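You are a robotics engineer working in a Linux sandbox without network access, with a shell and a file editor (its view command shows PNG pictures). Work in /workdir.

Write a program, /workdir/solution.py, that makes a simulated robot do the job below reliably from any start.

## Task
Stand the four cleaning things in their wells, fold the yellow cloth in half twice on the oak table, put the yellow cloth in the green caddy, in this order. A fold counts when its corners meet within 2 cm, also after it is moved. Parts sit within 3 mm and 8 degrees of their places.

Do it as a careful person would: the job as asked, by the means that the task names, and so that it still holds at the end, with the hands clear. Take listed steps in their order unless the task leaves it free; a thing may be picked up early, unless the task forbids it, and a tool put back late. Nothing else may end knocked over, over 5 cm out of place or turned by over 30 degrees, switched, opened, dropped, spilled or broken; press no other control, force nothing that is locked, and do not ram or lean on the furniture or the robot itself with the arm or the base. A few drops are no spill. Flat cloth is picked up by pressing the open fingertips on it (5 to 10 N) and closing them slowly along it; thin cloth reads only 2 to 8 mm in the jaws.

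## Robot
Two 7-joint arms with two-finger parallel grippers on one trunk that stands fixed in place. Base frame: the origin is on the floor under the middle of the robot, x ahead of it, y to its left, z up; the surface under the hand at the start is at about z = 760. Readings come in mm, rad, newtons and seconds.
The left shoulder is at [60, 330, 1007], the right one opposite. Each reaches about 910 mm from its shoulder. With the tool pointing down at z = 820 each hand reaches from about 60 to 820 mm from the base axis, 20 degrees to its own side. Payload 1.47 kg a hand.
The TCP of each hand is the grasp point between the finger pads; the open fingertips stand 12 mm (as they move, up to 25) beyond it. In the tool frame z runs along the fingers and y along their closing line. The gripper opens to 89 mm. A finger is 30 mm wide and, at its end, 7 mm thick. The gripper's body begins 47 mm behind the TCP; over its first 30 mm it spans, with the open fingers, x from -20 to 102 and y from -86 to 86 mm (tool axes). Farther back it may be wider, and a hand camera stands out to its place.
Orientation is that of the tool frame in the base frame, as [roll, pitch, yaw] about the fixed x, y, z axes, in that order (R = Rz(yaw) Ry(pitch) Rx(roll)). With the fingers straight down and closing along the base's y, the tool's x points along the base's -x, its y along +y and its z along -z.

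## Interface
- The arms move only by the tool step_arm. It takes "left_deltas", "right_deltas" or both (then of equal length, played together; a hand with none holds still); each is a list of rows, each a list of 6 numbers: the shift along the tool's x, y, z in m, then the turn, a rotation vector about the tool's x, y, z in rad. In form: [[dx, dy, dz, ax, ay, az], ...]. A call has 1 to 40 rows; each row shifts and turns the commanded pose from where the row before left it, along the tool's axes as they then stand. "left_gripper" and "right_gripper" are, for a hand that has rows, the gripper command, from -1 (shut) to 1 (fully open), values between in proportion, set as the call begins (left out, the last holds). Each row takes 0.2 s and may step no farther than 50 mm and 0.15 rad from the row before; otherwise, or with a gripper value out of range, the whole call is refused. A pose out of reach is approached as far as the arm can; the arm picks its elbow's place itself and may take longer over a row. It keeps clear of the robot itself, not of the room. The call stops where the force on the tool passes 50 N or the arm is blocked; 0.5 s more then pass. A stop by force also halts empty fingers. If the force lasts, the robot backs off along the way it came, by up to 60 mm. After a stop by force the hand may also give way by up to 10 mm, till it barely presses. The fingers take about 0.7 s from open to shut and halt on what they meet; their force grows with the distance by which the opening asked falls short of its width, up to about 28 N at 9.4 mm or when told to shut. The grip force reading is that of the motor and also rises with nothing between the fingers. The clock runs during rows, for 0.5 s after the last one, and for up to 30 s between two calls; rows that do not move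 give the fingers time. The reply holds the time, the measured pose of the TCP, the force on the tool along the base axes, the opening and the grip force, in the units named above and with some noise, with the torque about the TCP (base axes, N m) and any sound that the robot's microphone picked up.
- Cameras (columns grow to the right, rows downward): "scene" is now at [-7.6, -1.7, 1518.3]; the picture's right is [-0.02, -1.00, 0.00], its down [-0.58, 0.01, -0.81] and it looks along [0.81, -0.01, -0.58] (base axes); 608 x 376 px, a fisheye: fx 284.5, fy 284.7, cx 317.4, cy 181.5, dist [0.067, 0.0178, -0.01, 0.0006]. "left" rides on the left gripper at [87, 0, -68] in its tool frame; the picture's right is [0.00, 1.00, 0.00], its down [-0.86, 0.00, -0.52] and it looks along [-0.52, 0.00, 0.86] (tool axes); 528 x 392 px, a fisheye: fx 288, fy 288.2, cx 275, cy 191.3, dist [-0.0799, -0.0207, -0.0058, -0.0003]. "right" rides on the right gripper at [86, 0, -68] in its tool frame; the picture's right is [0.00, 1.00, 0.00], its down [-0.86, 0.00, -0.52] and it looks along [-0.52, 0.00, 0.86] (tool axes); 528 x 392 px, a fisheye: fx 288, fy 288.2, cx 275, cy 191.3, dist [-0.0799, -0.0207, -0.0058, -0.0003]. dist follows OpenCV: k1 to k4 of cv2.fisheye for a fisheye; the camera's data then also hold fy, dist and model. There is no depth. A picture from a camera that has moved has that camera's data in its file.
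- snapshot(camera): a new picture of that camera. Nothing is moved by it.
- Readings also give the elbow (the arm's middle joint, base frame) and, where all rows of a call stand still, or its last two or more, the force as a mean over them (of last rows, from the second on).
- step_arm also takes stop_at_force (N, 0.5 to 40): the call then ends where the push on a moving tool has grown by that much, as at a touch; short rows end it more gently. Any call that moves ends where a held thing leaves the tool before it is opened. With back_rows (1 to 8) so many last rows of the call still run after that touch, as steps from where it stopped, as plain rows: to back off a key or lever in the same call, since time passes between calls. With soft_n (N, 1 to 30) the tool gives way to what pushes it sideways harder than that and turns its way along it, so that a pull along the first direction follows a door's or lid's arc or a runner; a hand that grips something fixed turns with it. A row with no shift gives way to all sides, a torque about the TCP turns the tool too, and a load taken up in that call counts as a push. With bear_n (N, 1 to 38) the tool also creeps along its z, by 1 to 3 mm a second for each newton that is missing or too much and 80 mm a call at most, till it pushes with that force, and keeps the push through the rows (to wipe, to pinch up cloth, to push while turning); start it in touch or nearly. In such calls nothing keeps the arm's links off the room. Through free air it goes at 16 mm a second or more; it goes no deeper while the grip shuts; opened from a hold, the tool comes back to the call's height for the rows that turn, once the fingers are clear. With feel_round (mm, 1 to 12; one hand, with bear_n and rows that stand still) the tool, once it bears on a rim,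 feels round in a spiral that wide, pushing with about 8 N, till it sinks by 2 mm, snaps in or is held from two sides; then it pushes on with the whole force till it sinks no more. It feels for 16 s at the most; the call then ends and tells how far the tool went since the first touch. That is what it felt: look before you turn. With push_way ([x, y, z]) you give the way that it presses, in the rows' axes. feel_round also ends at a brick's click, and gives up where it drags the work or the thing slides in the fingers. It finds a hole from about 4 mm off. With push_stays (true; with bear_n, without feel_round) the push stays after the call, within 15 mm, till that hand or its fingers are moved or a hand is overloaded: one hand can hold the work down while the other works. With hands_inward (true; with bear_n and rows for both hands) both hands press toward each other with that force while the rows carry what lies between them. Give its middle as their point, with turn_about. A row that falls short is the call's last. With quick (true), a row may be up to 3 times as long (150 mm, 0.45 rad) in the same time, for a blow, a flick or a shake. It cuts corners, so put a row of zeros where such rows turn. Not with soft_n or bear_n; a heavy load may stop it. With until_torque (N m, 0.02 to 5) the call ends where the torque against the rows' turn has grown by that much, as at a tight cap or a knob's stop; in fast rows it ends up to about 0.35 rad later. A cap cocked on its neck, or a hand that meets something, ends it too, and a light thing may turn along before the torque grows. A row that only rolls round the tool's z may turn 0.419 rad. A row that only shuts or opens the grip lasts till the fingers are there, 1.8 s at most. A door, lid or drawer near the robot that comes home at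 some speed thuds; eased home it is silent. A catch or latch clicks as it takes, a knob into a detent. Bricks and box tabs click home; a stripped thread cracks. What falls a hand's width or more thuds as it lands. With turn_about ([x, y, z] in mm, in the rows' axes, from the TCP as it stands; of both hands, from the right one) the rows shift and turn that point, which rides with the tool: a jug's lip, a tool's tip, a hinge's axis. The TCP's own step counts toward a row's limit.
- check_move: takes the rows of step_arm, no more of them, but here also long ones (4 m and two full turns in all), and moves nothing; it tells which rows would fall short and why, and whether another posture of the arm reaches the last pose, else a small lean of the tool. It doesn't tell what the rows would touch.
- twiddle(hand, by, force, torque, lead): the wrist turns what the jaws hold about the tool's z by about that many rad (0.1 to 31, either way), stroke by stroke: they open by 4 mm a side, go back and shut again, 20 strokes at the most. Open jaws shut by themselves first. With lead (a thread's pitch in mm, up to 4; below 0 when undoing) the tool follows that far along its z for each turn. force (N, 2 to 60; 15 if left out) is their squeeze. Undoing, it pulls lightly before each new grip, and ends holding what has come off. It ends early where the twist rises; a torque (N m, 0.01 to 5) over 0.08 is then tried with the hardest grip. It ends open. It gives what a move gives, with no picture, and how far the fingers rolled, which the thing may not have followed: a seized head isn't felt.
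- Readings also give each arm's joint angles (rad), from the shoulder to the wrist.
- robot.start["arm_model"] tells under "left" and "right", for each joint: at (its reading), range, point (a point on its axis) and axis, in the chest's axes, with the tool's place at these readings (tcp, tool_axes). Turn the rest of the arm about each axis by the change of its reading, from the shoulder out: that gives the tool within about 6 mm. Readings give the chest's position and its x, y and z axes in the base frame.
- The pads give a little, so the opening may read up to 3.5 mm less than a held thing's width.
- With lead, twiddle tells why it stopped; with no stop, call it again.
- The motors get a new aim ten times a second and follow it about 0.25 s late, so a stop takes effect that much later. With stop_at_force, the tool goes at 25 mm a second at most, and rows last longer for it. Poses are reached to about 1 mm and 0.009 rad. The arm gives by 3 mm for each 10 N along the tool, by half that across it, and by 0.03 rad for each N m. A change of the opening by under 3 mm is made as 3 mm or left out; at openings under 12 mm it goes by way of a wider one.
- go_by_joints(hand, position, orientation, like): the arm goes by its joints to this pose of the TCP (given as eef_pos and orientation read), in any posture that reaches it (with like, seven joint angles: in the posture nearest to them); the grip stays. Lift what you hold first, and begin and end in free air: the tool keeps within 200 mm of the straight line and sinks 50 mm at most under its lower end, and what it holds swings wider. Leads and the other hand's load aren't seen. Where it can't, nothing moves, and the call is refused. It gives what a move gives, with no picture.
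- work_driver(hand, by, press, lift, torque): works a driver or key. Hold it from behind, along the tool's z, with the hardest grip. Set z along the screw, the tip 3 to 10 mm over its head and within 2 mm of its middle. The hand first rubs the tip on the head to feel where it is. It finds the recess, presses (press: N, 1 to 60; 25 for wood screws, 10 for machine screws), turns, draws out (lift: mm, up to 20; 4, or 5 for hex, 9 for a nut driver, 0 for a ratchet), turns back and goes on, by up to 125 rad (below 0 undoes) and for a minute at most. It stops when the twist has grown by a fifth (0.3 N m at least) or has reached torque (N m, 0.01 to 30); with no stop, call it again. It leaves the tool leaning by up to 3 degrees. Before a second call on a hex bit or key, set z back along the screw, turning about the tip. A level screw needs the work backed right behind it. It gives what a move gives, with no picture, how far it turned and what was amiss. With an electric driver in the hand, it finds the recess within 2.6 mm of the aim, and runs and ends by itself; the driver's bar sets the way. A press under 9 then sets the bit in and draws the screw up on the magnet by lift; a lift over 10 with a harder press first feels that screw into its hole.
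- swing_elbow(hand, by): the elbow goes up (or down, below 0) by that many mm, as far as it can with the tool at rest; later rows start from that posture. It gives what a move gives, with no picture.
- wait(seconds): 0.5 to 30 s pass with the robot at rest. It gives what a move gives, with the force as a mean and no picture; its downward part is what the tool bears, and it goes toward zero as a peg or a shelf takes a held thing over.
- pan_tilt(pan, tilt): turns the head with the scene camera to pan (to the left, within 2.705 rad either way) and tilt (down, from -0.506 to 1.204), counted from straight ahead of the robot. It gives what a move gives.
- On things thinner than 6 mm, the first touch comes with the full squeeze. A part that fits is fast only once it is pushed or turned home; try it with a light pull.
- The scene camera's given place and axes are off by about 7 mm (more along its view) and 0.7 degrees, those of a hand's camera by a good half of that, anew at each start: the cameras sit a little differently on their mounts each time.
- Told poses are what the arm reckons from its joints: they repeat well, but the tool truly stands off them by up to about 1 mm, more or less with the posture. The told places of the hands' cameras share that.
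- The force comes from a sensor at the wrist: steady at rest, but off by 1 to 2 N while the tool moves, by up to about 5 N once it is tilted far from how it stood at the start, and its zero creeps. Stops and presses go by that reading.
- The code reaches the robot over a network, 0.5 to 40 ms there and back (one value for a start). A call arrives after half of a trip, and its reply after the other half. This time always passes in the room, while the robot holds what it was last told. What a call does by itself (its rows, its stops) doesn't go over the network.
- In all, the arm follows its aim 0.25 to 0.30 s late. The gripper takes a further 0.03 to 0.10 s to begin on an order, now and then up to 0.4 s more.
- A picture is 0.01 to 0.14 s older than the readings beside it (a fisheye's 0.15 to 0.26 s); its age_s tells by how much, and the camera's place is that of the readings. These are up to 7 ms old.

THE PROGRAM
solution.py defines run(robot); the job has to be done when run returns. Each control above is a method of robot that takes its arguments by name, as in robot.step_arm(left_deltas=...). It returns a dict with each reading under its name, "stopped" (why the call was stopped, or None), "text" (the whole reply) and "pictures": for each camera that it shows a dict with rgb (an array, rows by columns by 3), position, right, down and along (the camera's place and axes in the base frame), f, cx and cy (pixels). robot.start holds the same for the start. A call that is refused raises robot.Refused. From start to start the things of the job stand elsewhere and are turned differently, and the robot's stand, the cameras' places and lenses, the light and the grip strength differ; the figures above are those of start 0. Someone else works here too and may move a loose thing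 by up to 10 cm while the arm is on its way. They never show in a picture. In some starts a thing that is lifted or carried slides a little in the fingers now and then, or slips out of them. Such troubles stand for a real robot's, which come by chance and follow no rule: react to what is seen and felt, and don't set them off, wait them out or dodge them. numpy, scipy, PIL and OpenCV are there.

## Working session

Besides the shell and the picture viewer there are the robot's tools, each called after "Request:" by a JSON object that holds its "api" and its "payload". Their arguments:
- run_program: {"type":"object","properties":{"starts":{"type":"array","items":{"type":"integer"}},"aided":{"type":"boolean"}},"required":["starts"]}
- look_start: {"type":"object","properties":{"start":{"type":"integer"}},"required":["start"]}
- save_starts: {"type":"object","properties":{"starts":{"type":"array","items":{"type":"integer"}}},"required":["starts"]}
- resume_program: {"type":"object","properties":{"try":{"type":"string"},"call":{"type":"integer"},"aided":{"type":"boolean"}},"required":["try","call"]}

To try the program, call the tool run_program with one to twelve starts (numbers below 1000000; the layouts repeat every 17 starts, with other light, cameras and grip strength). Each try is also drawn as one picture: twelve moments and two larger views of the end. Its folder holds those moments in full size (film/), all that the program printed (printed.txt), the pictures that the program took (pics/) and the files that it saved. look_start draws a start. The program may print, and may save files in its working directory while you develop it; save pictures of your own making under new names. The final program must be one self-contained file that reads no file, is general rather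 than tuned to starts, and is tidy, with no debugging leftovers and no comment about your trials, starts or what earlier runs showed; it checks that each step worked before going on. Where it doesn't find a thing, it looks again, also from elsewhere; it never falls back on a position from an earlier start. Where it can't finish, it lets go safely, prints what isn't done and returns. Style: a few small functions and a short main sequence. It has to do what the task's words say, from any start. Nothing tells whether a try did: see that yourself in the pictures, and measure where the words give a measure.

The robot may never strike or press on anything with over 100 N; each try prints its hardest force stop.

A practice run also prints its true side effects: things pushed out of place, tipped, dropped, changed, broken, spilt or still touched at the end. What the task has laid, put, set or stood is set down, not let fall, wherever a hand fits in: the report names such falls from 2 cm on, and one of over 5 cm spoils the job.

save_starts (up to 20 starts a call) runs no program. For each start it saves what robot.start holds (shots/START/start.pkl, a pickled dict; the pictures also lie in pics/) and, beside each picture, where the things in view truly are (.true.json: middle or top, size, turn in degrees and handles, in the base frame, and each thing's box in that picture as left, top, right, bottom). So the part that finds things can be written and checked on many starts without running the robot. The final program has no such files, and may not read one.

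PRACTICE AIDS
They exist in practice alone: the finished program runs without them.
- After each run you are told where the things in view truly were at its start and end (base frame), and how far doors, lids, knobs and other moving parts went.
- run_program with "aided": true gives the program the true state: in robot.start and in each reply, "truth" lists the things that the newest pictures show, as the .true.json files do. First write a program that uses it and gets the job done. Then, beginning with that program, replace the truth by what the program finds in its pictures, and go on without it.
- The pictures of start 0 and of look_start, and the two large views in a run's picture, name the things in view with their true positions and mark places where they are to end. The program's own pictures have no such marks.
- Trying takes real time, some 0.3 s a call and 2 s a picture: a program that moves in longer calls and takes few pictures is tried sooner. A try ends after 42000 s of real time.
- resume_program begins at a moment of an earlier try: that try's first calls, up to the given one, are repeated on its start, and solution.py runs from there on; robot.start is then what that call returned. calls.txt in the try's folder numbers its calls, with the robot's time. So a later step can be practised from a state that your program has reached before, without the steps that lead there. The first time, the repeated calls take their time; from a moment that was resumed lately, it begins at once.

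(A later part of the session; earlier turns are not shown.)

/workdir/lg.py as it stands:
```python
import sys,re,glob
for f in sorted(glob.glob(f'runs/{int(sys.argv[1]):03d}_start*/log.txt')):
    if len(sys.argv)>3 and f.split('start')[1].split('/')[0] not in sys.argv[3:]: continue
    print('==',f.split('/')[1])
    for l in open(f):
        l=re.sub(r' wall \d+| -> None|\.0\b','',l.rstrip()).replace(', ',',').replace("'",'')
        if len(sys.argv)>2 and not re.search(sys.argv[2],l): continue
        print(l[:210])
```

```bash
cd /workdir && cat src/p2.py src/p3.py src/p4.py
```

```text
# ---------------------------------------------------------------- moving

def pose(point, yaw, lean=(0, 0)):
    return np.array([*point, yaw, *lean], float)


ACROSS = -1.5 * pi  # the yaw that closes along x with the camera on the right
PARKED = {LEFT: (pose((470, 130, 1000), ACROSS), [-.4, .2, .9, 1.8, -.1, 1.3, -1]),
          RIGHT: (pose((540, -560, 1000), -pi), [.3, .4, -.9, 1.6, .3, 1.3, -.6])}


def tool_axes(q):
    leaning = Rotation.from_rotvec([q[5], -q[4], 0]) * Rotation.from_rotvec([0, 0, q[3]])
    return leaning.as_matrix() @ np.diag([-1., 1, -1])


def pose_of(point, axes, near):
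    """The pose with these tool axes, its yaw within half a turn of `near`."""
    lean = axes[:2, 2] / (norm(axes[:2, 2]) + 1e-12) * np.arccos(np.clip(-axes[2, 2], -1, 1))
    return pose(point, wrap(-angle(tool_axes(pose(point, 0, lean)).T @ axes[:, 0]), near - pi), lean)


def raised(q, by):
    return q + [0, 0, by, 0, 0, 0]


def azimuth(hand, point):
    return angle(point[:2] - SHOULDER[hand][:2])


def stretch_of(hand, q):
    """How far the wrist is from the shoulder; the arm allows 645 mm."""
    z = tool_axes(q)[:, 2]
    wrist = q[:3] - 247 * z - SHOULDER[hand]
    return np.hypot(wrist @ z, norm(wrist - (wrist @ z) * z) - 76)


def reaching(hand, point, yaw, lean=(0, 0), part=(0, 0, 0), limit=625):
    """The pose that brings a part of the tool to a point, leaning outward if the arm needs it."""
    for extra in np.arange(0, 1, .02):
        q = pose(point, yaw, lean + extra * heading(azimuth(hand, point)))
        q[:3] -= tool_axes(q) @ part
        if stretch_of(hand, q) < limit:
            break
    return q


class Arms:
    """The robot with its newest readings. A goal is a dict of poses by hand."""

    def __init__(self, robot):
        self.robot, self.state = robot, robot.start
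        self.mounts = {hand: np.zeros(6) for hand in BOTH}

    def read(self, hand, name):
        return np.array(self.state[f'{hand}_{name}'], float)

    def pose(self, hand):
        point = self.read(hand, 'eef_pos')
        roll = self.read(hand, 'joint angles')[6] * (1 if hand == LEFT else -1)
        axes = Rotation.from_euler('xyz', self.read(hand, 'orientation')).as_matrix()
        return pose_of(point, axes, azimuth(hand, point) + roll - pi)

    def step(self, rows, opening=None, **options):
        """Plays rows, given by hand, and returns why they were stopped, or None."""
        for hand in rows:
            options[hand + '_deltas'] = np.array(rows[hand], float).tolist()
            if opening is not None:
                options[hand + '_gripper'] = float(np.clip(opening / 44.4 - 1, -1, 1))
        self.state = self.robot.step_arm(**options)
        return self.state['stopped']

    def stay(self, hands, count=1, **options):
        return self.step({hand: np.zeros((count, 6)) for hand in hands}, **options)

    def attempt(self, *goals, stride=45, **options):
        """Moves straight from goal to goal and returns why that was stopped, or None."""
        hands = list(goals[0])
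        way = [np.array([self.pose(hand) for hand in hands])]
        for goal in goals:
            change = np.array([goal[hand] for hand in hands]) - way[-1]
            count = max(1, *norm(change[:, :3], axis=1) / stride, *norm(change[:, 3:], axis=1) / .125)
            way += list(np.linspace(way[-1], way[-1] + change, int(np.ceil(count)) + 1)[1:])
        rows = np.array([[[*tool_axes(a).T @ (b - a)[:3] / 1000,
                           *Rotation.from_matrix(tool_axes(a).T @ tool_axes(b)).as_rotvec()]
                          for a, b in zip(before, after)] for before, after in zip(way, way[1:])])
        for first in range(0, len(rows), 40):
            if self.step(dict(zip(hands, rows[first:first + 40].swapaxes(0, 1))), **options):
                break
        return self.state['stopped']

    def move(self, *goals, **options):
        """Moves through the goals and makes sure of the last one."""
        for way in (goals, goals[-1:]):
            stopped = self.attempt(*way, **options)
            if stopped and 'left the tool' in stopped:
                stopped = self.attempt(*way, **options)
            if stopped:
                raise Failed(f'the arm was stopped ({stopped})')
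            short = max(norm((self.pose(hand) - q)[:3]) for hand, q in goals[-1].items())
            if short < 12:
                return
        raise Failed('a place is out of reach')

    def lift(self, hands, by, **options):
        poses = {hand: raised(self.pose(hand), by) for hand in hands}
        self.move({hand: reaching(hand, q[:3], q[3], q[4:], limit=642) for hand, q in poses.items()}, **options)

    def park(self, hand):
        """Takes a hand aside and gives its arm a posture that is far from the joints' ends."""
        q, joints = PARKED[hand]
        orientation = Rotation.from_matrix(tool_axes(q)).as_euler('xyz').tolist()
        with contextlib.suppress(Failed):
            self.move({hand: q})
        with contextlib.suppress(self.robot.Refused):
            self.state = self.robot.go_by_joints(hand=hand, position=q[:3].tolist(), orientation=orientation, like=joints)

    def look(self, hand):
        self.robot.wait(seconds=.5)
        picture = self.robot.snapshot(camera=hand)['pictures'][hand]
        return View(picture, self.read(hand, 'grip_width')).corrected(self.mounts[hand])


def viewpoint(hand, xy, z, yaw):
    """The pose whose camera looks nearly straight down from this place."""
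    return reaching(hand, at_height(xy, z), yaw, -.4 * heading(yaw), CAMERA)


def survey(arms):
    """Looks over the table from four sides with each hand and calibrates the cameras on that."""
    views = {hand: [] for hand in BOTH}
    arms.lift(BOTH, 60, opening=0)
    for x, y, yaw in ((540, 260, -.5), (590, 230, -pi / 2), (620, 320, -pi), (590, 370, -1.45 * pi)):
        arms.move({LEFT: viewpoint(LEFT, (x, y), 1150, yaw), RIGHT: viewpoint(RIGHT, (x, y - 600), 1150, yaw)})
        for hand in BOTH:
            views[hand].append(arms.look(hand))
    for hand in BOTH:
        arms.mounts[hand] = fit_mount(views[hand], (640, SHOULDER[hand][1] * .9))
    return [view.corrected(arms.mounts[hand]) for hand in BOTH for view in views[hand]]


# ---------------------------------------------------------------- the cleaning things

CRUISE = 890  # a height that clears all four things


class Bench:
    """What has been seen of the table: its front edge, its bare part, the caddy, the items' feet and the cloth."""

    def __init__(self, arms):
        self.arms = arms
        self.edge = self.bare = self.lane = self.cloth = self.caddy = self.feet = None

    def look_over(self):
        views = survey(self.arms)
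        self.arms.park(RIGHT)
        self.arms.park(LEFT)
        self.edge = front_edge(views)
        self.bare = bare_strips(views, self.edge)
        self.cloth = (self.edge + 160, -250)
        self.caddy = find_caddy(views, (580, 100), 260) or self.search('caddy', find_caddy)
        self.feet = {item: find_item(views[:4], item, (620, 300), 320) for item in ITEMS}

    def search(self, name, find):
        """Looks from one place after another till something is found."""
        for x, y in itertools.product((520, 700), (420, 220, 20)):
            self.arms.move({LEFT: viewpoint(LEFT, (x, y), 1130, -pi)}, opening=0)
            found = find([self.arms.look(LEFT)], (x, y), 220)
            if found is not None:
                return found
        raise Failed(f'the {name} is nowhere to be seen')

    def others(self, item):
        return {other: foot for other, foot in self.feet.items() if other != item and foot is not None}

    def follow_caddy(self, view, doubt=6):
        """Notes where the caddy is now and tells whether it has been moved."""
        before = self.caddy
        found = find_caddy([view], before.middle, 120, before.yaw + np.arange(-10, 11) * .05) or before
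        moved = norm(found.point(WELL_ROW) - before.point(WELL_ROW)) > 20
        self.caddy = found if moved else fit_caddy([view], before, doubt)
        return moved


def holding(item, foot, yaw, lean):
    """The pose that holds an item upright, the hand leaning about its closing line."""
    return pose(foot + [0, 0, item.grip], yaw, -lean * heading(yaw))


def room_for_hand(q, opening, feet):
    """The gap that the hand and its line of sight, coming down to this pose, leave to the items on these feet."""
    gaps = [25]
    for item, foot in feet.items():
        axis = foot + np.outer(np.arange(item.profile[-1][0], -100, -8), [0, 0, 1])
        x, y, z = ((axis - q[:3]) @ tool_axes(q)).T
        across = abs(y) - np.interp(-z, [-25, 0, 40], [opening / 2 + 10, opening / 2 + 25, 86])
        along = np.maximum(-20 - x, x - np.where(z < -38, 105, 20))
        gaps.extend((np.hypot(across.clip(0), along.clip(0)) - width_of(item) / 2)[z < 35])
        gaps.append(np.hypot(x[0] - np.clip(x[0], 0, 60), y[0]) / 2)
    return min(gaps)


def best_yaw(item, foot, lean, others):
    """The yaw at which the left hand can best hold an item at this place, and how good it is."""
    def worth(turn):
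        q = holding(item, foot, outward + turn, lean)
        excess = max(stretch_of(LEFT, raised(q, by)) - 638 for by in (0, 60))
        return room_for_hand(q, width_of(item) + 20, others) - 3 * max(excess, 0) - 2 * abs(turn)
    outward = azimuth(LEFT, foot) - pi
    turn = max(np.linspace(-2.4, 2.4, 33), key=worth)
    return outward + turn, worth(turn)


def above(q, z):
    """The pose at another height, drawn in toward the left shoulder if the arm needs it."""
    q = raised(q, z - q[2])
    while stretch_of(LEFT, q) > 638:
        q[:2] -= 3 * heading(azimuth(LEFT, q))
    return q


def in_jaws(arms, item):
    return abs(arms.read(LEFT, 'grip_width') - width_of(item) + 1) < 3


def pick_item(bench, item):
    """Grips the item where it stands now and lifts it. Returns the hand's lean and the grip's height."""
    arms, others = bench.arms, bench.others(item)
    for _ in range(6):
        if bench.feet[item] is None:
            bench.feet[item] = bench.search(item.name, lambda views, *square: find_item(views, item, *square))
        foot, well = bench.feet[item], at_height(bench.caddy.well(item), TRAY)
        lean = max((0, .15, .3, .45), key=lambda a: sum(best_yaw(item, p, a, others)[1] for p in (foot, well)) - 30 * a)
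        yaw = best_yaw(item, foot, lean, others)[0]
        arms.move({LEFT: above(holding(item, foot, yaw, lean), CRUISE + 30)}, opening=width_of(item) + 20)
        bench.feet[item] = seen = find_item([arms.look(LEFT)], item, foot, 120)
        if seen is None or norm(seen - foot) > 8:
            continue
        grip = holding(item, seen, yaw, lean)
        if not arms.attempt({LEFT: above(grip, TABLE + item.profile[-1][0] + 35)}, {LEFT: grip}, stride=20):
            arms.stay([LEFT], opening=0)
        height = arms.pose(LEFT)[2] - TABLE
        if not in_jaws(arms, item):
            arms.stay([LEFT], opening=width_of(item) + 20)
        arms.move({LEFT: raised(grip, 40)}, {LEFT: above(grip, CRUISE + item.grip)}, stride=30)
        if in_jaws(arms, item):
            return lean, height
    raise Failed(f'the {item.name} cannot be picked up')


def insert_item(bench, item, lean, height):
    """Lowers the held item into its well, aiming by one picture of both, and lets go."""
    arms = bench.arms

    def carrying(xy, z):
        return {LEFT: above(pose(at_height(xy, 0), yaw, -lean * heading(yaw)), z + height)}

    def look_past_item(doubt):
        view, foot = arms.look(LEFT), arms.pose(LEFT)[:3] - [0, 0, height]
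        seen = fit_item([view], item, foot, 25, 4)
        view.hide(silhouette(view, item, seen)[0])
        return bench.follow_caddy(view, doubt), (foot - seen)[:2]

    for miss in ((0, 0), (0, 0), (0, 0), (1.2, 0), (-1.2, 0), (0, 1.2), (0, -1.2), (2.4, 0), (-2.4, 0)):
        yaw = best_yaw(item, at_height(bench.caddy.well(item), TRAY), lean, bench.others(item))[0]
        arms.move(carrying(bench.caddy.point(-40), CRUISE + 30))
        look_past_item(6)
        arms.move(*(carrying(bench.caddy.well(item), z) for z in (CRUISE, RIM + 14)), stride=30)
        moved, offset = look_past_item(2)
        if not in_jaws(arms, item):
            raise Failed(f'the {item.name} has slipped from the jaws')
        aim = bench.caddy.well(item) + offset + turned(miss, yaw)
        if not moved:
            arms.attempt(carrying(aim, RIM + 8), carrying(aim, TRAY - 5), stride=4, stop_at_force=4)
            if arms.pose(LEFT)[2] < TRAY + height + 8:
                break
            height = arms.pose(LEFT)[2] - RIM
        arms.move(carrying(arms.pose(LEFT)[:2], CRUISE))
    else:
        arms.move(carrying(bench.feet[item][:2], CRUISE))
        raise Failed(f'the {item.name} does not go into its well')
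    arms.stay([LEFT], opening=width_of(item) + 14)
    arms.move({LEFT: raised(arms.pose(LEFT), 60)}, {LEFT: above(arms.pose(LEFT), CRUISE + 30)}, stride=25)
    bench.feet[item] = at_height(bench.caddy.well(item), TRAY)


def look_at_caddy(bench, yaw=ACROSS):
    bench.arms.move({LEFT: viewpoint(LEFT, bench.caddy.point(0), 1110, yaw)}, opening=0)
    view = bench.arms.look(LEFT)
    bench.follow_caddy(view)
    return view


def not_in_wells(bench):
    """The items that are seen in their wells from no side."""
    missing = ITEMS
    for yaw in (-pi, ACROSS, -pi / 2):
        if missing:
            view = look_at_caddy(bench, yaw)
            missing = [item for item in missing if find_item([view], item, bench.caddy.well(item), 12, TRAY) is None]
    return missing


def stand_items(bench):
    """Stands the items in their wells, from the well nearest to the left shoulder outward."""
    items = ITEMS
    for _ in range(2):
        for item in sorted(items, key=lambda item: norm(bench.caddy.well(item) - SHOULDER[LEFT][:2])):
            insert_item(bench, item, *pick_item(bench, item))
        items = not_in_wells(bench)
        if not items:
            return bench.arms.park(LEFT)
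        bench.feet.update(dict.fromkeys(items))
    raise Failed(f'the {items[0].name} does not stand in its well')


# ---------------------------------------------------------------- seeing the cloth

SIDE = 292  # of the cloth
WAY = {LEFT: 1, RIGHT: -1}  # the way round an outline from each hand's far corner toward the robot
Box = namedtuple('Box', 'middle yaw size')


def outline_in(view, centre, half=280, z=TABLE + 2):
    """The outline of the cloth within a square, counterclockwise, or None."""
    xy = grid(centre, half)
    mask = cv2.morphologyEx(np.uint8(view.map('yellow', xy, z) > .5), cv2.MORPH_OPEN, np.ones((5, 5)))
    contours = cv2.findContours(mask, cv2.RETR_EXTERNAL, cv2.CHAIN_APPROX_NONE)[0]
    contours = [c for c in contours if cv2.contourArea(c) > 10 * half]
    if not contours:
        return None
    columns, rows = max(contours, key=cv2.contourArea)[:, 0].T
    return xy[rows, columns]


def middle_of(outline):
    moments = cv2.moments(np.float32(outline))
    return np.array([moments['m10'], moments['m01']]) / moments['m00']


def outermost(outline, direction):
    return outline[(outline @ heading(direction)).argmax()]


def box_of(outline):
    """The rectangle around an outline; its yaw is that of the side nearest to x."""
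    middle, _, degrees = cv2.minAreaRect(np.float32(outline))
    yaw = wrap(np.radians(degrees), -pi / 4, pi / 2)
    return Box(np.array(middle), yaw, np.ptp(turned(outline, -yaw), axis=0))


def outline_from(outline, corner, way, length):
    """The piece of an outline that leaves a corner this way round."""
    run = outline[(norm(outline - corner, axis=1).argmin() + way * np.arange(90)) % len(outline)]
    return run[norm(run - corner, axis=1) < length]


def side_from(outline, corner, way):
    """A corner set onto the side that leaves it this way round, and that side's direction."""
    run = outline_from(outline, corner, way, 66)[8:]
    along = np.linalg.svd(run - run.mean(0))[2][0]
    along *= np.sign(along @ (run.mean(0) - corner))
    return run.mean(0) + along * (along @ (corner - run.mean(0))), along


def covered_hem(outline, corner, way):
    """The direction in which the hem leaves the corner, if it runs under a pleat right away, else None."""
    run = outline_from(outline, corner, -way, 44) - corner
    aside = abs(run @ turned(unit(run[-1]), pi / 2))
    return unit(run[aside.argmax()]) if aside.max() > 6.5 else None


def heap_corners(outline):
    """The corners at the two ends of the heap's open hem, by the hand that is to take them."""
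    right = outermost(outline, -2.1)
    return {LEFT: outermost(outline, angle(right - middle_of(outline)) + 2.6), RIGHT: right}


def front_edge(views):
    """The x of the table's front edge."""
    xy = grid((450, -230), 220)
    wood = sum(view.map('wood', xy, TABLE) for view in views)
    seen = sum(view.sample(view.clear, at_height(xy, TABLE)) for view in views)
    return xy[(np.median(wood / (seen + .1), axis=1) > .5).argmax(), 0, 0] - .5


def bare_strips(views, edge):
    """The values of y at which the table holds nothing but the cloth, as far in as the cloth needs."""
    xy = grid((edge + 150, -280), 440, 2)[152:290]
    bare = np.max([view.map('wood yellow orange', xy, TABLE) for view in views], 0)
    return xy[0, cv2.medianBlur(bare, 5).min(0) > .4, 1]
```

```bash
cd /workdir && cat src/p1.py; cat mk.sh mkr.sh v.sh; cat dev/r3.py dev/r4.py dev/m4.py dev/shim.py
```

```text
"""Stand the cleaning things in their wells, fold the cloth twice and lay it in the caddy.

Lengths are in mm and angles in rad, in the robot's base frame. A hand pose is the vector
(x, y, z, yaw, lean x, lean y); at yaw 0 the hand's camera is on the side toward the robot.
"""
import contextlib
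import copy
import itertools
from collections import namedtuple

import cv2
import numpy as np
from numpy import pi
from numpy.linalg import norm
from scipy.optimize import least_squares
from scipy.spatial.transform import Rotation

LEFT, RIGHT = BOTH = ('left', 'right')
SHOULDER = {LEFT: np.array([60., 330, 1007]), RIGHT: np.array([60., -330, 1007])}
CAMERA = np.array([87., 0, -68])     # in the tool's axes
TABLE, TRAY, RIM = 760., 764., 786.  # heights of the table, the caddy's floor and its rim
WELL_ROW = -94.4                     # along the caddy, from its middle

# grip: height of the grip; well: place across the caddy; profile: (height, radius);
# marks: (height, colours seen there), the first one on the top.
Item = namedtuple('Item', 'name grip well profile marks')
ITEMS = (
    Item('lens brush', 50, -77.2, ((0, 8.8), (1, 9), (40, 8.8), (60, 7), (72, 9.8), (80, 10.5), (87, 8.3), (90, 4.5)),
         ((88, 'dark'), (76, 'dark'), (40, 'red'), (25, 'red'), (10, 'red'))),
    Item('swab tube', 62, -36.4, ((0, 11.8), (1, 12), (74, 12), (75, 12.5), (86, 12.5), (88, 11.5)),
         ((88, 'orange'), (82, 'orange'), (68, 'white'), (40, 'white orange'), (7, 'white'))),
    Item('alcohol bottle', 56, 11.6, ((0, 13.7), (3, 15), (60, 15), (70, 9.5), (89, 9.5), (90, 9.2)),
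         ((90, 'white'), (83, 'white'), (55, 'teal brown'), (30, 'teal brown'), (6, 'brown'))),
    Item('screen spray', 78, 66.4, ((0, 17.3), (2, 18), (84, 18), (92, 9.5), (114, 9.5), (116, 8.5)),
         ((116, 'blue'), (106, 'blue'), (76, 'white'), (40, 'white blue'), (7, 'white'))),
)


class Failed(Exception):
    """A step did not work."""


# ---------------------------------------------------------------- geometry

def unit(v):
    return np.asarray(v, float) / norm(v)


def angle(v):
    return np.arctan2(v[1], v[0])


def heading(a):
    return np.stack([np.cos(a), np.sin(a)], -1)


def turned(v, a):
    return np.asarray(v, float) @ np.array([heading(a), heading(a + pi / 2)])


def wrap(a, low=-pi, period=2 * pi):
    return (a - low) % period + low


def at_height(xy, z):
    xy = np.asarray(xy, float)
    return np.concatenate([xy, (0 * xy[..., 0] + z)[..., None]], -1)


def grid(centre, half, step=1.):
    """The points of a square, indexed by x and y."""
    s = np.arange(-half, half + step / 2, step)
    return np.stack(np.meshgrid(centre[0] + s, centre[1] + s, indexing='ij'), -1)


def peak(score):
    return np.unravel_index(score.argmax(), score.shape)


# ---------------------------------------------------------------- seeing

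def colour_masks(rgb):
    """Sorts pixels by their channels' ratios and by their brightness against the table's."""
    r, g, b = cv2.split(cv2.GaussianBlur(rgb, (0, 0), .8) + 2)
    wood = (g < .58 * r) & (b < .36 * g)
    light = np.maximum(r, b) / (np.median(r[wood]) if wood.any() else 90)
    g, b = g / r, b / g
    return dict(
        wood=wood, red=(g < .3) & (b > .3), brown=(g < .62) & (light < .64),
        orange=(g > .35) & (g < .7) & (b > .2) & (light > .65),
        white=(g > .57) & (g < 1.15) & (b > .62) & (b < 1.25) & (light > .5),
        dark=(g > .55) & (g < 1.2) & (b > .6) & (light < .62) & (light > .06),
        blue=(g > .9) & (b > 1.25), teal=(g > 1.05) & (b > .8) & (b < 1.3),
        green=(g > 1.2) & (b < .9), yellow=(g > .64) & (g < 1.1) & (b < np.where(light > .62, .55, .42)))


class View:
    """A picture of a hand's camera with that camera's place."""

    def __init__(self, picture, opening):
        self.rgb = picture['rgb'].astype(np.float32)
        self.place = np.array(picture['position'], float)
        u, _, v = np.linalg.svd(np.column_stack([picture[k] for k in ('right', 'down', 'along')]))
        self.axes = u @ v
        self.focal = np.array([picture['f'], picture['fy']])
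        self.centre = np.array([picture['cx'], picture['cy']])
        self.angles = np.linspace(0, 1.05, 500)
        self.radii = self.angles * np.polyval([*picture['dist'][::-1], 1], self.angles ** 2)
        rows, columns = np.indices(self.rgb.shape[:2])
        below, aside = rows - self.centre[1] - 28, abs(columns - self.centre[0])
        fingers = (aside < 16 + 1.3 * opening + .6 * below) & ((aside > 1.1 * opening - 8) | (below > 70))
        self.clear = np.uint8(~((below > 0) & fingers | (below > 105)))
        self.masks = colour_masks(self.rgb)
        smooth = cv2.GaussianBlur(self.rgb, (0, 0), .6) + 4
        self.tone = np.dstack([smooth / smooth.sum(2, keepdims=True), .2 * np.log(smooth.sum(2))])

    def hide(self, points):
        """Leaves out what lies behind these points."""
        cv2.fillConvexPoly(self.clear, cv2.convexHull(np.int32(self.pixels(points).clip(-2000, 2000))), 0)

    def corrected(self, mount):
        """The view with the camera shifted and turned on its mount."""
        view = copy.copy(self)
        view.place = self.place + self.axes @ mount[:3]
        view.axes = self.axes @ Rotation.from_rotvec(mount[3:] / 300).as_matrix()
        return view

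    def pixels(self, points):
        v = (points - self.place) @ self.axes
        r = np.hypot(v[..., 0], v[..., 1]) + 1e-9
        bent = np.interp(np.arctan2(r, v[..., 2]), self.angles, self.radii, right=9)
        return v[..., :2] * (bent / r)[..., None] * self.focal + self.centre

    def on_table(self, pixels):
        w = (pixels - self.centre) / self.focal
        r = norm(w, axis=-1, keepdims=True) + 1e-9
        a = np.interp(r, self.radii, self.angles)
        ray = np.concatenate([w * np.sin(a) / r, np.cos(a)], -1) @ self.axes.T
        return self.place[:2] + ray[..., :2] * (TABLE - self.place[2]) / ray[..., 2:]

    def sample(self, image, points):
        """The values of an image of this view at a two-dimensional array of points."""
        return cv2.remap(np.float32(image), np.float32(self.pixels(points)), None, cv2.INTER_LINEAR)

    def colour(self, names):
        """The mask of the unhidden pixels that have one of the named colours."""
        return np.any([self.masks[name] for name in names.split()], 0) * self.clear

    def map(self, names, xy, z):
        """Where, of a grid of places at one height, the named colours are seen."""
        return self.sample(self.colour(names), at_height(xy, z))


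def grain_matches(a, b, centre, half=200):
    """Pairs of pixels at which two views show the same grain of the table."""
    xy = grid(centre, half)
    bare = a.map('wood', xy, TABLE) * b.map('wood', xy, TABLE)
    grain = [v.sample(v.rgb[..., :2].sum(2), at_height(xy, TABLE)) for v in (a, b)]
    grain = [cv2.GaussianBlur(g, (0, 0), 1) / (cv2.GaussianBlur(g, (0, 0), 8) + 5) for g in grain]
    pairs = []
    for i, j in itertools.product(range(40, 2 * half - 40, 24), repeat=2):
        patch = np.s_[i - 24:i + 25, j - 24:j + 25]
        if bare[patch].mean() > .93:
            score = cv2.matchTemplate(grain[1][i - 40:i + 41, j - 40:j + 41], grain[0][patch], cv2.TM_CCOEFF_NORMED)
            if score.max() > .7:
                pairs.append([a.pixels(at_height(xy[i, j], TABLE)),
                              b.pixels(at_height(xy[i, j] + peak(score) - 16, TABLE))])
    return np.reshape(pairs, (-1, 2, 2))


def fit_mount(views, centre):
    """The error of a camera's mount that makes its views agree on the table's grain."""
    matches = [(a, b, grain_matches(a, b, centre)) for a, b in itertools.combinations(views, 2)]

    def misfit(mount):
        apart = [a.corrected(mount).on_table(m[:, 0]) - b.corrected(mount).on_table(m[:, 1]) for a, b, m in matches]
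        return np.concatenate([np.concatenate(apart).ravel(), mount / 4])
    return least_squares(misfit, np.zeros(6), loss='soft_l1', f_scale=.7).x


def edge_strength(view, points, normals, weights, shifts):
    """For each shift of an outline, how strongly the picture changes across it."""
    points = points + at_height(shifts.reshape(-1, 1, 2), 0)
    inner, outer = (view.sample(view.rgb, points + at_height(side * normals, 0)) for side in (-.7, .7))
    change = np.sqrt(norm((inner - outer) * [.6, .8, 1.4], axis=2) + 4)
    return (change @ weights).reshape(shifts.shape[:-1])


def silhouette(view, item, foot):
    """Points and outward normals of the outline that an upright item shows to a view."""
    height, radius = np.transpose(item.profile)
    z = np.unique(np.r_[np.arange(0, height[-1], 2.), height])
    r, z = np.interp(z, height, radius), z + foot[2]
    scale = (view.place[2] - foot[2]) / (view.place[2] - z)
    middles, radii = (foot - view.place)[:2] * scale[:, None], r * scale
    around = heading(np.linspace(0, 2 * pi, 72, endpoint=False))
    rings = middles[:, None] + radii[:, None, None] * around
    ring, k = np.nonzero((norm(rings[:, :, None] - middles, axis=3) > radii - .02).all(2))
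    return at_height(foot[:2] + r[ring, None] * around[k], z[ring]), around[k]


def likeness(view, item, xy, base):
    """For a grid of places, how well a view shows the item's colours there, set off from both sides."""
    toward = view.place[:2] - xy
    toward /= norm(toward, axis=2, keepdims=True) + 1e-9
    aside, marks = turned(toward, pi / 2), []
    for k, (z, names) in enumerate(item.marks):
        r = np.interp(z, *np.transpose(item.profile))
        front = xy + (k > 0) * r * toward
        on, *beside = (view.sample(view.tone, at_height(front + side * max(r + 7, 15) * aside, base + z))
                       for side in (0, 1, -1))
        contrast = norm(beside - on, axis=3).min(0)
        mark = view.map(names, front, base + z) * (contrast / .14).clip(0, 1)
        marks.append(.6 * mark + .4 * cv2.dilate(mark, None))
    ground = np.maximum(*(view.map('wood orange', xy + side * aside, base) for side in (26, -26)))
    return cv2.GaussianBlur(marks[0] ** .5 * np.mean(marks[1:], 0) ** 1.5 * (1 + np.maximum(ground, base > TABLE)) / 2, (0, 0), 1)


def fit_item(views, item, foot, up_to=120, half=8):
    """The foot of an upright item, refined on its outline up to a height."""
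    for shifts in (grid((0, 0), half, .8), grid((0, 0), 1.2, .1)):
        outlines = [silhouette(view, item, foot) for view in views]
        strength = sum(edge_strength(view, points, normals, points[:, 2] < foot[2] + up_to, shifts)
                       for view, (points, normals) in zip(views, outlines))
        foot = foot + at_height(shifts[peak(strength)], 0)
    return foot


def find_item(views, item, centre, half, base=TABLE):
    """The foot of an upright item within a square, or None."""
    xy = grid(centre, half, 2)
    scores = [likeness(view, item, xy, base) for view in views]
    best = peak(np.sum(np.power(scores, 3), 0))
    seen = [view for view, score in zip(views, scores) if score[best] > .42]
    return fit_item(seen, item, at_height(xy[best], base)) if seen else None


class Caddy(namedtuple('Caddy', 'middle yaw')):
    """The caddy's place; its yaw points from the wells to the tray."""

    def point(self, along, across=0.):
        return self.middle + turned(np.stack(np.broadcast_arrays(along, across), -1), self.yaw)

    def well(self, item):
        return self.point(WELL_ROW, item.well)

    def outline(self):
        """Points and outward normals of the wells' mouths and of the foam around them."""
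        around, s = heading(np.linspace(0, 2 * pi, 48, endpoint=False)), np.linspace(-.85, .85, 24)
        points = [self.well(item) + (width_of(item) / 2 + .5) * around for item in ITEMS]
        normals = [around] * len(ITEMS)
        for side in (-1, 1):
            points += [self.point(WELL_ROW + 28.4 * side, 92 * s), self.point(WELL_ROW + 28 * s, 92.4 * side)]
            normals += [heading(self.yaw + a + 0 * s) for a in (0, pi / 2)]
        return at_height(np.concatenate(points), RIM), np.concatenate(normals)


def width_of(item):
    return 2 * item.profile[1][1]


def fit_caddy(views, caddy, half):
    """The caddy's place, refined on the edges that the views show."""
    for half, step in ((half, 1), (1.6, .2)):
        shifts, points = grid((0, 0), half, step), caddy.outline()[0]
        seen = [view.sample(cv2.erode(view.clear, np.ones((9, 9))), points[None])[0] for view in views]
        turns = [Caddy(caddy.point(WELL_ROW) - WELL_ROW * heading(yaw), yaw)
                 for yaw in caddy.yaw + np.arange(-4, 5) * step / 90]
        strength = np.array([sum(edge_strength(view, *c.outline(), weights, shifts)
                                 for view, weights in zip(views, seen)) for c in turns])
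        k, i, j = peak(strength)
        caddy = Caddy(turns[k].middle + shifts[i, j], turns[k].yaw)
    return caddy


def find_caddy(views, centre, half, yaws=np.arange(0, 2 * pi, .05)):
    """The caddy with its middle within a square, or None. A part of it may be hidden."""
    xy, local = grid(centre, half + 172, 4), grid((0, 0), 172, 4)
    green, dark, yellow = (np.mean([v.map(c, xy, RIM) for v in views], 0) for c in ('green', 'dark', 'yellow'))
    foreign = np.mean([v.sample(v.clear, at_height(xy, RIM)) for v in views], 0) - green - dark - yellow
    scores = []
    for yaw in yaws:
        along, across = np.moveaxis(turned(local, -yaw), 2, 0)
        inside = (abs(along) < 126) & (abs(across) < 96)
        tray = inside & (along > -66)
        parts = ((green, 2. * tray - 1), (dark, .5 * (inside & ~tray)), (foreign, -1. * inside))
        scores.append(sum(cv2.matchTemplate(seen, np.float32(part), cv2.TM_CCORR) for seen, part in parts))
    k, i, j = peak(np.array(scores))
    if scores[k][i, j] < 400:
        return None
    return fit_caddy(views, Caddy(grid(centre, half, 4)[i, j], yaws[k]), 11)
#!/bin/bash
# usage: mk.sh [dev main]
cd /workdir
if [ -z "$1" ]; then cat src/p?.py > solution.py; else cat src/p?.py dev/shim.py dev/$1.py > solution.py; fi
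python -c "import ast;ast.parse(open('solution.py').read())" && wc -l solution.py
#!/bin/bash
# usage: mkr.sh main 'extra code' : build for a resume
cd /workdir; cat src/p?.py dev/shim.py dev/m4.py dev/res.py dev/$1.py > solution.py; echo "$2" >> solution.py
python -c "import ast;ast.parse(open('solution.py').read())" && wc -l solution.py
#!/bin/bash
# v.sh RUN [cols] [scale]: log and pictures of a resumed run
cd /workdir; date; python lg.py $1 | cut -c1-190 | tail -n +5; python dev/rr.py ${3:-0.9} $1 && python - <<F
import cv2,numpy as np
im=cv2.imread('/workdir/v/a.png'); h=im.shape[0]; n=im.shape[1]//h; c=${2:-4}; T=[im[:,i*h:(i+1)*h] for i in range(n)]; T+=[0*T[0]]*(-n%c)
cv2.imwrite('/workdir/v/a.png',np.vstack([np.hstack(T[i:i+c]) for i in range(0,len(T),c)]))
F
_DEPTH={259.5:32,286.5:25.5,316.5:23}
def rolled(bench,x,y,height,pitch,roll=0):
    q=pitched(bench,x,y,height,pitch)[LEFT]; tip=tips_of(q)
    for extra in np.arange(0,.8,.03):
        A=Rotation.from_rotvec([-roll-extra,0,0]).as_matrix()@tool_axes(q)
        r=pose_of(tip-TIP*A[:,2],A,ACROSS)
        if stretch_of(LEFT,r)<632: break
    return {LEFT:r}
def carry(b,x,y,depth):
    arms=b.arms
    def stretch(back): return stretch_of(LEFT, pitched(b, x + SIDE - back - 28 - 2 * depth, y, 20, 1.5)[LEFT])
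    back = next((back for back in range(0, 70, 5) if stretch(back) < 625), 70); log('back',back)
    way = [(-back / 2, 35, .55), (-back - 15, 55, .7)] if back else []
    way += [(-back - 20 * (back > 0), 85, 1), (10 - back, 120, 1.3), (60 - back, 125, 1.5)]
    arms.move(*(pitched(b, x + on, y, height, pitch) for on, height, pitch in way), stride=20)
    outline = outline_in(arms.look(LEFT), (x + 120, y)); far = outermost(outline, .25 * pi); log('far',far)
    x, y = far - [depth + 4, 48]
    arms.move(*(pitched(b, x - short, y, height, 1.5) for short, height in ((55, 100), (15, 55), (0, 20))), stride=15)
    arms.stay([LEFT], opening=36)
    arms.move(pitched(b, x + 8, y, 65, 1.4), stride=12)
    b.cloth = far - SIDE / 4
    arms.park(LEFT)
def iron(arms,start,way,force=3):
    yaw=wrap(angle(way)+pi/2,-1.5*pi,pi)
    arms.move({RIGHT:tips_at(RIGHT,start,60,yaw)},{RIGHT:tips_at(RIGHT,start,10,yaw)},opening=0)
    arms.stay([RIGHT],6,bear_n=force); log('   iron',*_hands([RIGHT]))
    for k in range(8):
        arms.step({RIGHT:[[*tool_axes(arms.pose(RIGHT)).T@[*way*5.5/1000,setback(11*k+11)*0-(setback(11*k+11)-setback(11*k))/1000],0,0,0],[0]*6]},opening=11*(k+1),bear_n=force)
        if k in(3,7): log('   iron',*_hands([RIGHT])); arms.look(RIGHT)
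    arms.lift([RIGHT],60,stride=25)
def watch_tray(b):
    yaw=wrap(b.caddy.yaw+pi,-2*pi)
    b.arms.move({RIGHT:reaching(RIGHT,at_height(b.caddy.point(29+270),900),yaw,.6*heading(yaw),CAMERA)},opening=88)
def lay_in_tray(b):
    arms=b.arms; tray=b.caddy.point(29); yaw=wrap(b.caddy.yaw+FLIP*pi,azimuth(LEFT,tray)-2*pi); way=heading(yaw+SENSE*pi/2)
    def laying(on,height,lean=0):
        return {LEFT: tips_at(LEFT, tray + on * way + (SIDE / 4 - INSET) * heading(yaw), TRAY - TABLE + height, yaw, -lean * way, 640)}
    arms.move({LEFT: tips_at(LEFT, arms.pose(LEFT)[:2] + [0, 40], 270, ACROSS)}, laying(LAY[0][0][0], 270), stride=30)
    watch_tray(b)
    for part in LAY:
        arms.move(*(laying(*p) for p in part),stride=18); log('   lay',*_hands([LEFT])); arms.look(RIGHT)
    arms.stay([LEFT], opening=22); log('   open',*_hands([LEFT]))
    for p in OUT: arms.move(laying(*p),stride=15); log('   out',*_hands([LEFT]))
    arms.look(RIGHT)
SWEEP_OPEN=30; SWEEP=[(-5,-45,16),(-5,-110,18),(0,-115,70)]
IRON=[((92,62),-1.08)]; FLIP=0; SENSE=-1
LAY=[[(-62,150,.1)],[(-62,128,.2),(-30,100,.4)],[(0,68,.5),(28,36,.45),(48,10,.35)]]; OUT=[(62,26,.35),(74,55,.35),(74,170,.2)]
def _body(robot):
    b=_bench(robot); x,y,_=tips_of(b.arms.pose(LEFT))
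    carry(b,x,y,_DEPTH[min(_DEPTH,key=lambda t:abs(t-robot.start['t']))]); o=overlook(b); log('RESULT',*_tr('overlook',[]))
    for st,w in IRON: iron(b.arms,outermost(o,.25*pi)-st,heading(w)); overlook(b); log('IRONED',*_tr('overlook',[]))
    if globals().get('TRANSFER',1): put_in_caddy(b); log('CADDY',*_tr('caddy',[]))
def watch_tray(b):
    yaw=wrap(b.caddy.yaw+pi,-2*pi)
    b.arms.move({RIGHT:reaching(RIGHT,at_height(b.caddy.point(29+270),900),yaw,.6*heading(yaw),CAMERA)},opening=88)
def lay_in_tray(b):
    arms=b.arms
    def laying(on,height,lean=0,turn=0):
        tray=b.caddy.point(29); yaw=wrap(b.caddy.yaw,azimuth(LEFT,tray)-pi-.4,pi); way=heading(yaw-pi/2)
        return {LEFT: tips_at(LEFT, tray + on * way + (SIDE / 4 - INSET) * heading(yaw), TRAY - TABLE + height, yaw+turn, -lean * heading(yaw+turn-pi/2), 640)}
    arms.move({LEFT: tips_at(LEFT, arms.pose(LEFT)[:2] + [0, 40], 270, ACROSS)}, laying(LAY[0][0][0], 250), stride=30)
    c=b.caddy; log('moved',b.follow_caddy(arms.look(LEFT)),b.caddy.middle-c.middle)
    watch_tray(b)
    for part in LAY:
        arms.move(*(laying(*p) for p in part),stride=18); log('   lay',*_hands([LEFT])); arms.look(RIGHT)
    arms.stay([LEFT], opening=22)
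    arms.move(*(laying(*p) for p in OUT),stride=15)
    arms.look(RIGHT)
LAY=[[(-120,145,0)],[(-70,120,.2),(-25,85,.4)],[(20,50,.45)],[(50,22,.4),(50,12,.35)]]; OUT=[(62,26,.35),(74,55,.35),(74,170,.2)]
def _body(robot):
    bench=_bench(robot); x,y,_=tips_of(bench.arms.pose(LEFT))
    bench.arms.move(*(pitched(bench, x + on, y, height, pitch) for on, height, pitch in ((5, 60, .7), (35, 130, 1.2), (55, 200, 1.4))), stride=25)
    lay_in_tray(bench); look_at_caddy(bench); log('RESULT',*_tr('overlook',[]),*_tr('caddy',[]))
_CLOTH=('overlook','fetch_heap','take_corner','pinch','spread','fold_once','square_up','scoop','fold_again','put_in_caddy','draw_taut','slide','pinch_middles')
_watch('fit_mount','pick_item','insert_item','not_in_wells','stand_items','fetch_heap','covered_hem','pinch','pinch_middles','spread','fold_once','square_up','scoop','fold_again','put_in_caddy','draw_taut','slide','cloth_lane','check_fold','let_go')
STEPS=tuple((n,globals().get(f.__name__,f)) for n,f in STEPS)
if globals().get('_NOITEMS'): STEPS=STEPS[:1]+STEPS[2:]
_r0=_r
def _r(x):
    if isinstance(x,np.ndarray) and x.size>12: return '.'
    if isinstance(x,np.bool_): return bool(x)
    return _r0(x)
_tr=_truth
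def _truth(n,a):
    t=_tr('overlook',a) if n=='put_in_caddy' else _tr(n,a)
    return t+(['w',_S['s']['left_grip_width'],_S['s']['right_grip_width']] if n in('pinch','scoop','draw_taut') else [])
_p=pinch
def pinch(arms,places,*w):
    r=_p(arms,places,*w)
    if len(places)==2:
        o=np.array(_T['yellow cloth']['own_corners'])[:,:2]; L=[]
        for h,i in((LEFT,0),(RIGHT,1)):
            q=arms.pose(h); e=heading(q[3]+pi/2); e*=np.sign(e[0]); L+=[(tips_of(q)[:2]-o[i])@e]
        log('   legs',L)
    return r
_st=Arms.stay
def _stay(self,hands,count=1,**o):
    r=_st(self,hands,count,**o)
    if o=={'opening':0}: log('   shut',self.read(LEFT,'grip_width'),self.read(LEFT,'gripper_force'))
    return r
Arms.stay=_stay
_run=run
def _body(robot):
    _run(robot); log('FINAL',*_tr('overlook',[]),_tr('caddy',[]))
def run(robot): _main(robot,_body)


# ======== development shim
import time, traceback, json, pickle, warnings
warnings.simplefilter('ignore')
_LOG = open('log.txt', 'w'); _T = {}; _S = {'calls': 0, 'pics': [], 't0': time.time(), 'stack': []}
def _r(x):
    if isinstance(x, (np.ndarray, float, np.floating)): return np.round(x, 2 if np.max(np.abs(x), initial=0) < 10 else 1).tolist()
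    if isinstance(x, Item): return x.name
    if isinstance(x, (tuple, list)): return [_r(y) for y in x]
    if isinstance(x, dict): return {_r(k): _r(v) for k, v in x.items()}
    return x if isinstance(x, (str, int, bool, type(None))) else '.'
def log(*a): print(*[_r(x) for x in a], file=_LOG, flush=True)
class _Spy:
    def __init__(s, r): s.r = r; s.start = r.start; s.Refused = r.Refused; s.note(r.start)
    def note(s, rep):
        for x in rep.get('truth') or []: _T[x['name'] + ('T' if 'top' in x else '')] = x
        if 'left_eef_pos' in rep: _S['s'] = rep
    def __getattr__(s, n):
        def f(**k):
            rep = getattr(s.r, n)(**k); s.note(rep); _S['calls'] += 1
            if n == 'snapshot':
                _S['pics'].append(dict(call=_S['calls'], cam=k['camera'], where=[f.name for f in traceback.extract_stack()[:-1] if 'solution' in f.filename and f.name not in ('g', 'run', 'look')],
                    state={a: b for a, b in _S['s'].items() if a.startswith(('left_', 'right_'))}, truth={a: b for a, b in _T.items() if a in _KEEP}))
                json.dump(_S['pics'], open('pics.json', 'w'))
            elif rep.get('stopped') or 'feel_round' in k:
                log('   ! call', _S['calls'], [a for a in k if not a.endswith(('deltas', 'gripper'))], (rep.get("stopped") or "")[:110].replace("the force on the tool changed by as much as was asked; the commanded pose now li","touch"), *_hands([h for h in BOTH if h + '_deltas' in k]), rep['text'][:260] if 'feel_round' in k else '')
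            return rep
        return f
_KEEP = [i.name for i in ITEMS] + ['green caddy', 'yellow cloth']
def _hands(hs=BOTH):
    s = _S['s']; return [f"{h[0]}{np.round(s[h+'_eef_pos'],1).tolist()} F{s[h+'_contact_force']} w{s[h+'_grip_width']}" for h in hs]
def _truth(name, a):
    it = [x for x in a if isinstance(x, Item)]
    if it and it[0].name in _T:
        t = _T[it[0].name]; return ['T', t['centre'], t.get('tilt')]
    if 'caddy' in name and 'green caddy' in _T: return ['T', _T['green caddy']['centre'][:2], round(np.radians(_T['green caddy']['yaw']) % (2 * pi), 3)]
    c = _T.get('yellow cloth')
    if c and name in _CLOTH:
        o = np.array(c['own_corners']); return ['T', o.astype(int).tolist(), 'gaps', [round(float(norm(o[i] - o[j]))) for i, j in ((0, 3), (1, 2), (0, 1), (2, 3))], 'max', round(float(norm(o[:, None] - o, axis=2).max())), c['lies_open']]
    return []
_CLOTH = ()
def _watch(*names):
    for name in names:
        def make(f, name):
            def g(*a, **k):
                try: r = f(*a, **k)
                except Exception as e:
                    log('XX', name, repr(e)[:160], 'line', [t.lineno for t in traceback.extract_tb(e.__traceback__) if t.name != 'g'], *_hands(), *_truth(name, a), 'c', _S['calls']); raise
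                log(name, *[x for x in a if isinstance(x, (Item, str))], '->', r, *_truth(name, a), 'c', _S['calls'], 't', _S['s']['t']); return r
            return g
        if name in globals(): globals()[name] = make(globals()[name], name)
def _main(robot, body):
    try: body(_Spy(robot))
    except Exception: log('EXC', [l.strip() for l in traceback.format_exc().splitlines() if 'line' in l or l[0] != ' '][-4:])
    log('END t', _S['s']['t'], 'wall', round(time.time() - _S['t0']))
_mv=Arms.move
def _move(self,*g,**o):
    try: return _mv(self,*g,**o)
    except Failed as e:
        if 'reach' in str(e):
            log('   SHORT',g[-1],{h:self.pose(h) for h in g[-1]},[self.state[h+'_joint angles'] for h in g[-1]],self.state['text'][:200])
            st=self.step; self.step=lambda rows,**k:log('   CHECK',self.robot.check_move(**{h+'_deltas':rows[h].tolist() for h in rows})['text'][:900])
            self.attempt(g[-1]); self.step=st
        raise
Arms.move=_move
```

```bash
cd /workdir && cat dev/res.py | cut -c1-600; cat dev/rr.py dev/folds.py dev/mkres.py; ./v.sh 046 5 0.7
```

```text
_RES={259.5: {'mounts': [[2.62, 0.27, 6.15, -3.0, -1.59, -0.24], [-2.84, -1.03, 0.36, 1.87, -1.76, 1.7]], 'lane': -253.3, 'edge': 435.5, 'caddy': ([571.0, 47.0], -1.5184364492350666), 'cloth': [485.0, -187.0]}, 286.5: {'mounts': [[2.69, 0.23, -7.02, 0.88, 1.32, 0.26], [1.34, -0.83, -2.09, 1.34, -1.5, 0.81]], 'lane': -288.1, 'edge': 385.5, 'caddy': ([547.0, 8.0], -1.5533430342749532), 'cloth': [457.0, -222.0]}, 316.5: {'mounts': [[1.53, -1.41, -5.71, -0.46, -2.95, 0.9], [2.89, -1.84, -9.18, 0.49, -1.16, 1.09]], 'lane': -329.8, 'edge': 432.5, 'caddy': ([569.0, -22.0], -1.413716694115407), 'cloth
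def _bench(robot):
    r=_RES[min(_RES,key=lambda t:abs(t-robot.start['t']))]; b=Bench(Arms(robot)); b.arms.mounts=dict(zip(BOTH,map(np.array,r['mounts'])))
    b.lane,b.edge,b.cloth,b.caddy=r['lane'],r['edge'],np.array(r['cloth']),Caddy(np.array(r['caddy'][0]),r['caddy'][1]); b.bare=np.arange(-700,100,2.)
    log('fit_mount ->',r['mounts'][0]); log('fit_mount ->',r['mounts'][1]); log('cloth_lane ->',b.lane); return b
exec(open('/workdir/dev/off.py').read())
# rr.py scale runs...: one row of raw pictures per resumed run
z=float(sys.argv[1]); rows=[]
for r in sys.argv[2:]:
    for d in sorted(glob.glob(f'runs/{int(r):03d}_start*')):
        row=[]
        for p in pics(d):
            v=p['view']
            if p['where'][-1] in('overlook','look_at_caddy'):
                c=p['truth']['yellow cloth']; m=np.array(c['centre'][:2]); xy=grid(m,130,260/391)[:392,:392]; im=v.sample(v.rgb,at_height(xy,765))[::-1,::-1]
                im=np.uint8(np.clip(im*150/max(30,np.percentile(im[...,0],60)),0,255)).copy()
                for i,o in enumerate(c['own_corners']): cv2.circle(im,tuple((196-(np.array(o[:2])-m)*391/260)[::-1].astype(int).tolist()),4,[(255,0,0),(255,0,255),(0,255,255),(0,0,255)][i],1)
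            else: im=np.uint8(np.clip(p['rgb']*(150/max(30,np.percentile(p['rgb'][...,0],70))),0,255))[:,68:460]
            im=cv2.resize(im,(int(392*z),)*2,interpolation=cv2.INTER_AREA); cv2.putText(im,f"{d[5:8]}/{d.split('start')[1]} c{p['call']}",(3,14),0,.5,(255,255,255)); row.append(im)
        rows.append(row)
n=max(map(len,rows)); sheet([im for row in rows for im in row+[0*row[0]]*(n-len(row))],n)
exec(open('/workdir/dev/off.py').read())
# folds.py run [starts]: per start: spread, fold 1, strip at the edge, carry, fold 2, tray
ims=[]
for d in sorted(glob.glob(f'runs/{int(sys.argv[1]):03d}_start*')):
    if sys.argv[2:] and d.split('start')[1] not in sys.argv[2:]: continue
    P=later(d); row=[]
    for rx,k in (('fold_again scoop square_up',-1),('fold_again$',0),('put_in_caddy turn_to_edge',0),('put_in_caddy look_at_caddy',-1)):
        Q=[p for p in P if re.search(rx,' '.join(p['where']))]
        if not Q: row.append(np.zeros((311,211,3),np.uint8)); continue
        p=Q[k]; c=p['truth']['yellow cloth']; v=p['view']; m=np.array(c['centre'][:2]); xy=grid(m,155)[:,50:-50]
        im=v.sample(v.rgb,at_height(xy,764)); im=np.uint8(np.clip(im*150/max(30,np.percentile(im[...,0],60)),0,255))[::-1,::-1].copy()
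        for i,o in enumerate(c['own_corners']): cv2.circle(im,tuple(([155,105]-(np.array(o[:2])-m))[::-1].astype(int)),3,[(255,0,0),(255,0,255),(0,255,255),(0,0,255)][i],1)
        cv2.putText(im,f"{d.split('start')[1]} c{p['call']}",(3,14),0,.5,(255,255,255)); row.append(im)
    if any(r.any() for r in row): ims+=row
sheet(ims,8)
import sys,re,json,glob
# table of bench states for resumes, keyed by robot time
T={}
for a in sys.argv[1:]:
    d,c=a.split(':'); L=open(f'runs/{d}/log.txt').read()
    t=float([l.split()[1] for l in open(f'runs/{d}/calls.txt') if l.split()[0]==c][0])
    M=[json.loads(m) for m in re.findall(r'fit_mount -> (\[.*?\])',L)]; lane=float(re.search(r'cloth_lane -> (\S+)',L)[1])
    exec(open('dev/off.py').read()); P=pics('runs/'+d); V=[p['view'] for p in P[:8]]
    tr=[p for p in P if p['call']<=int(c)+4][-1]['truth']; cd=tr['green caddy']
    T[t]=dict(mounts=M,lane=lane,edge=float(front_edge(V)),caddy=(cd['centre'][:2],float(np.radians(cd['yaw']))),cloth=tr['yellow cloth']['centre'][:2])
open('dev/res.py','w').write(f'''_RES={T!r}
def _bench(robot):
    r=_RES[min(_RES,key=lambda t:abs(t-robot.start['t']))]; b=Bench(Arms(robot)); b.arms.mounts=dict(zip(BOTH,map(np.array,r['mounts'])))
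    b.lane,b.edge,b.cloth,b.caddy=r['lane'],r['edge'],np.array(r['cloth']),Caddy(np.array(r['caddy'][0]),r['caddy'][1]); b.bare=np.arange(-700,100,2.)
    log('fit_mount ->',r['mounts'][0]); log('fit_mount ->',r['mounts'][1]); log('cloth_lane ->',b.lane); return b
''')
print(T)
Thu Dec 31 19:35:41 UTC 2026
back 60
far [600.4,-115]
RESULT T [[594,-113,767],[595,-119,761],[603,-115,762],[594,-110,764]] gaps [4,9,9,10] max 10 0.26
   iron r[510.7,-179.6,787.6] F[-0.7,-0.4,1.1] w0
   iron r[520.9,-198.9,787.1] F[-0.3,0,2.5] w43.6
   iron r[531.2,-218.7,776.7] F[-0.3,-0.1,0.5] w88.4
IRONED T [[597,-127,767],[602,-134,761],[610,-131,762],[602,-125,764]] gaps [6,9,10,10] max 14 0.27
check_fold -> [[537.6,-201.9],0.03,[153.6,152.5]] c 37 t 302.8
slide T [[411,-128,765],[421,-122,757],[418,-114,757],[411,-123,758]] gaps [9,9,14,11] max 18 0.27 c 41 t 312.3
square_up -> [417.7,-114.3] T [[411,-128,765],[421,-122,757],[418,-114,757],[411,-123,758]] gaps [9,9,14,11] max 18 0.27 c 44 t 316.5
   shut 4.3 27.9
scoop -> [438.9,-150.3,23.2] T [[420,-130,788],[428,-123,782],[425,-115,784],[419,-124,788]] gaps [6,9,12,12] max 16 0.26 w 4.3 0 c 50 t 328.2
   lay l[633.7,-17.6,938.2] F[-0.4,-0.1,0.5] w4.3
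   lay l[594.7,-20,886.4] F[-0.5,-0.3,0.1] w4.3
   lay l[517.7,-24.9,799.1] F[0,-0.2,3.4] w4.3
   open l[516.7,-24.8,797.1] F[-0.5,0.2,-0.2] w22.4
   out l[504.1,-24.8,813] F[-0.9,0.4,-0.4] w22.4
   out l[491.3,-25.4,841.5] F[-0.3,0.4,-0.2] w22.4
   out l[496,-25.4,958.8] F[-1,0.5,0] w22.4
check_fold -> [[574.5,9.5],-0.05,[146.8,151.3]] c 71 t 363.4
put_in_caddy T [[498,-46,765],[511,-50,771],[507,-62,772],[499,-53,767]] gaps [7,13,15,13] max 20 0.23 c 71 t 363.4
CADDY T [571,47] 4.76
END t 363.4
```

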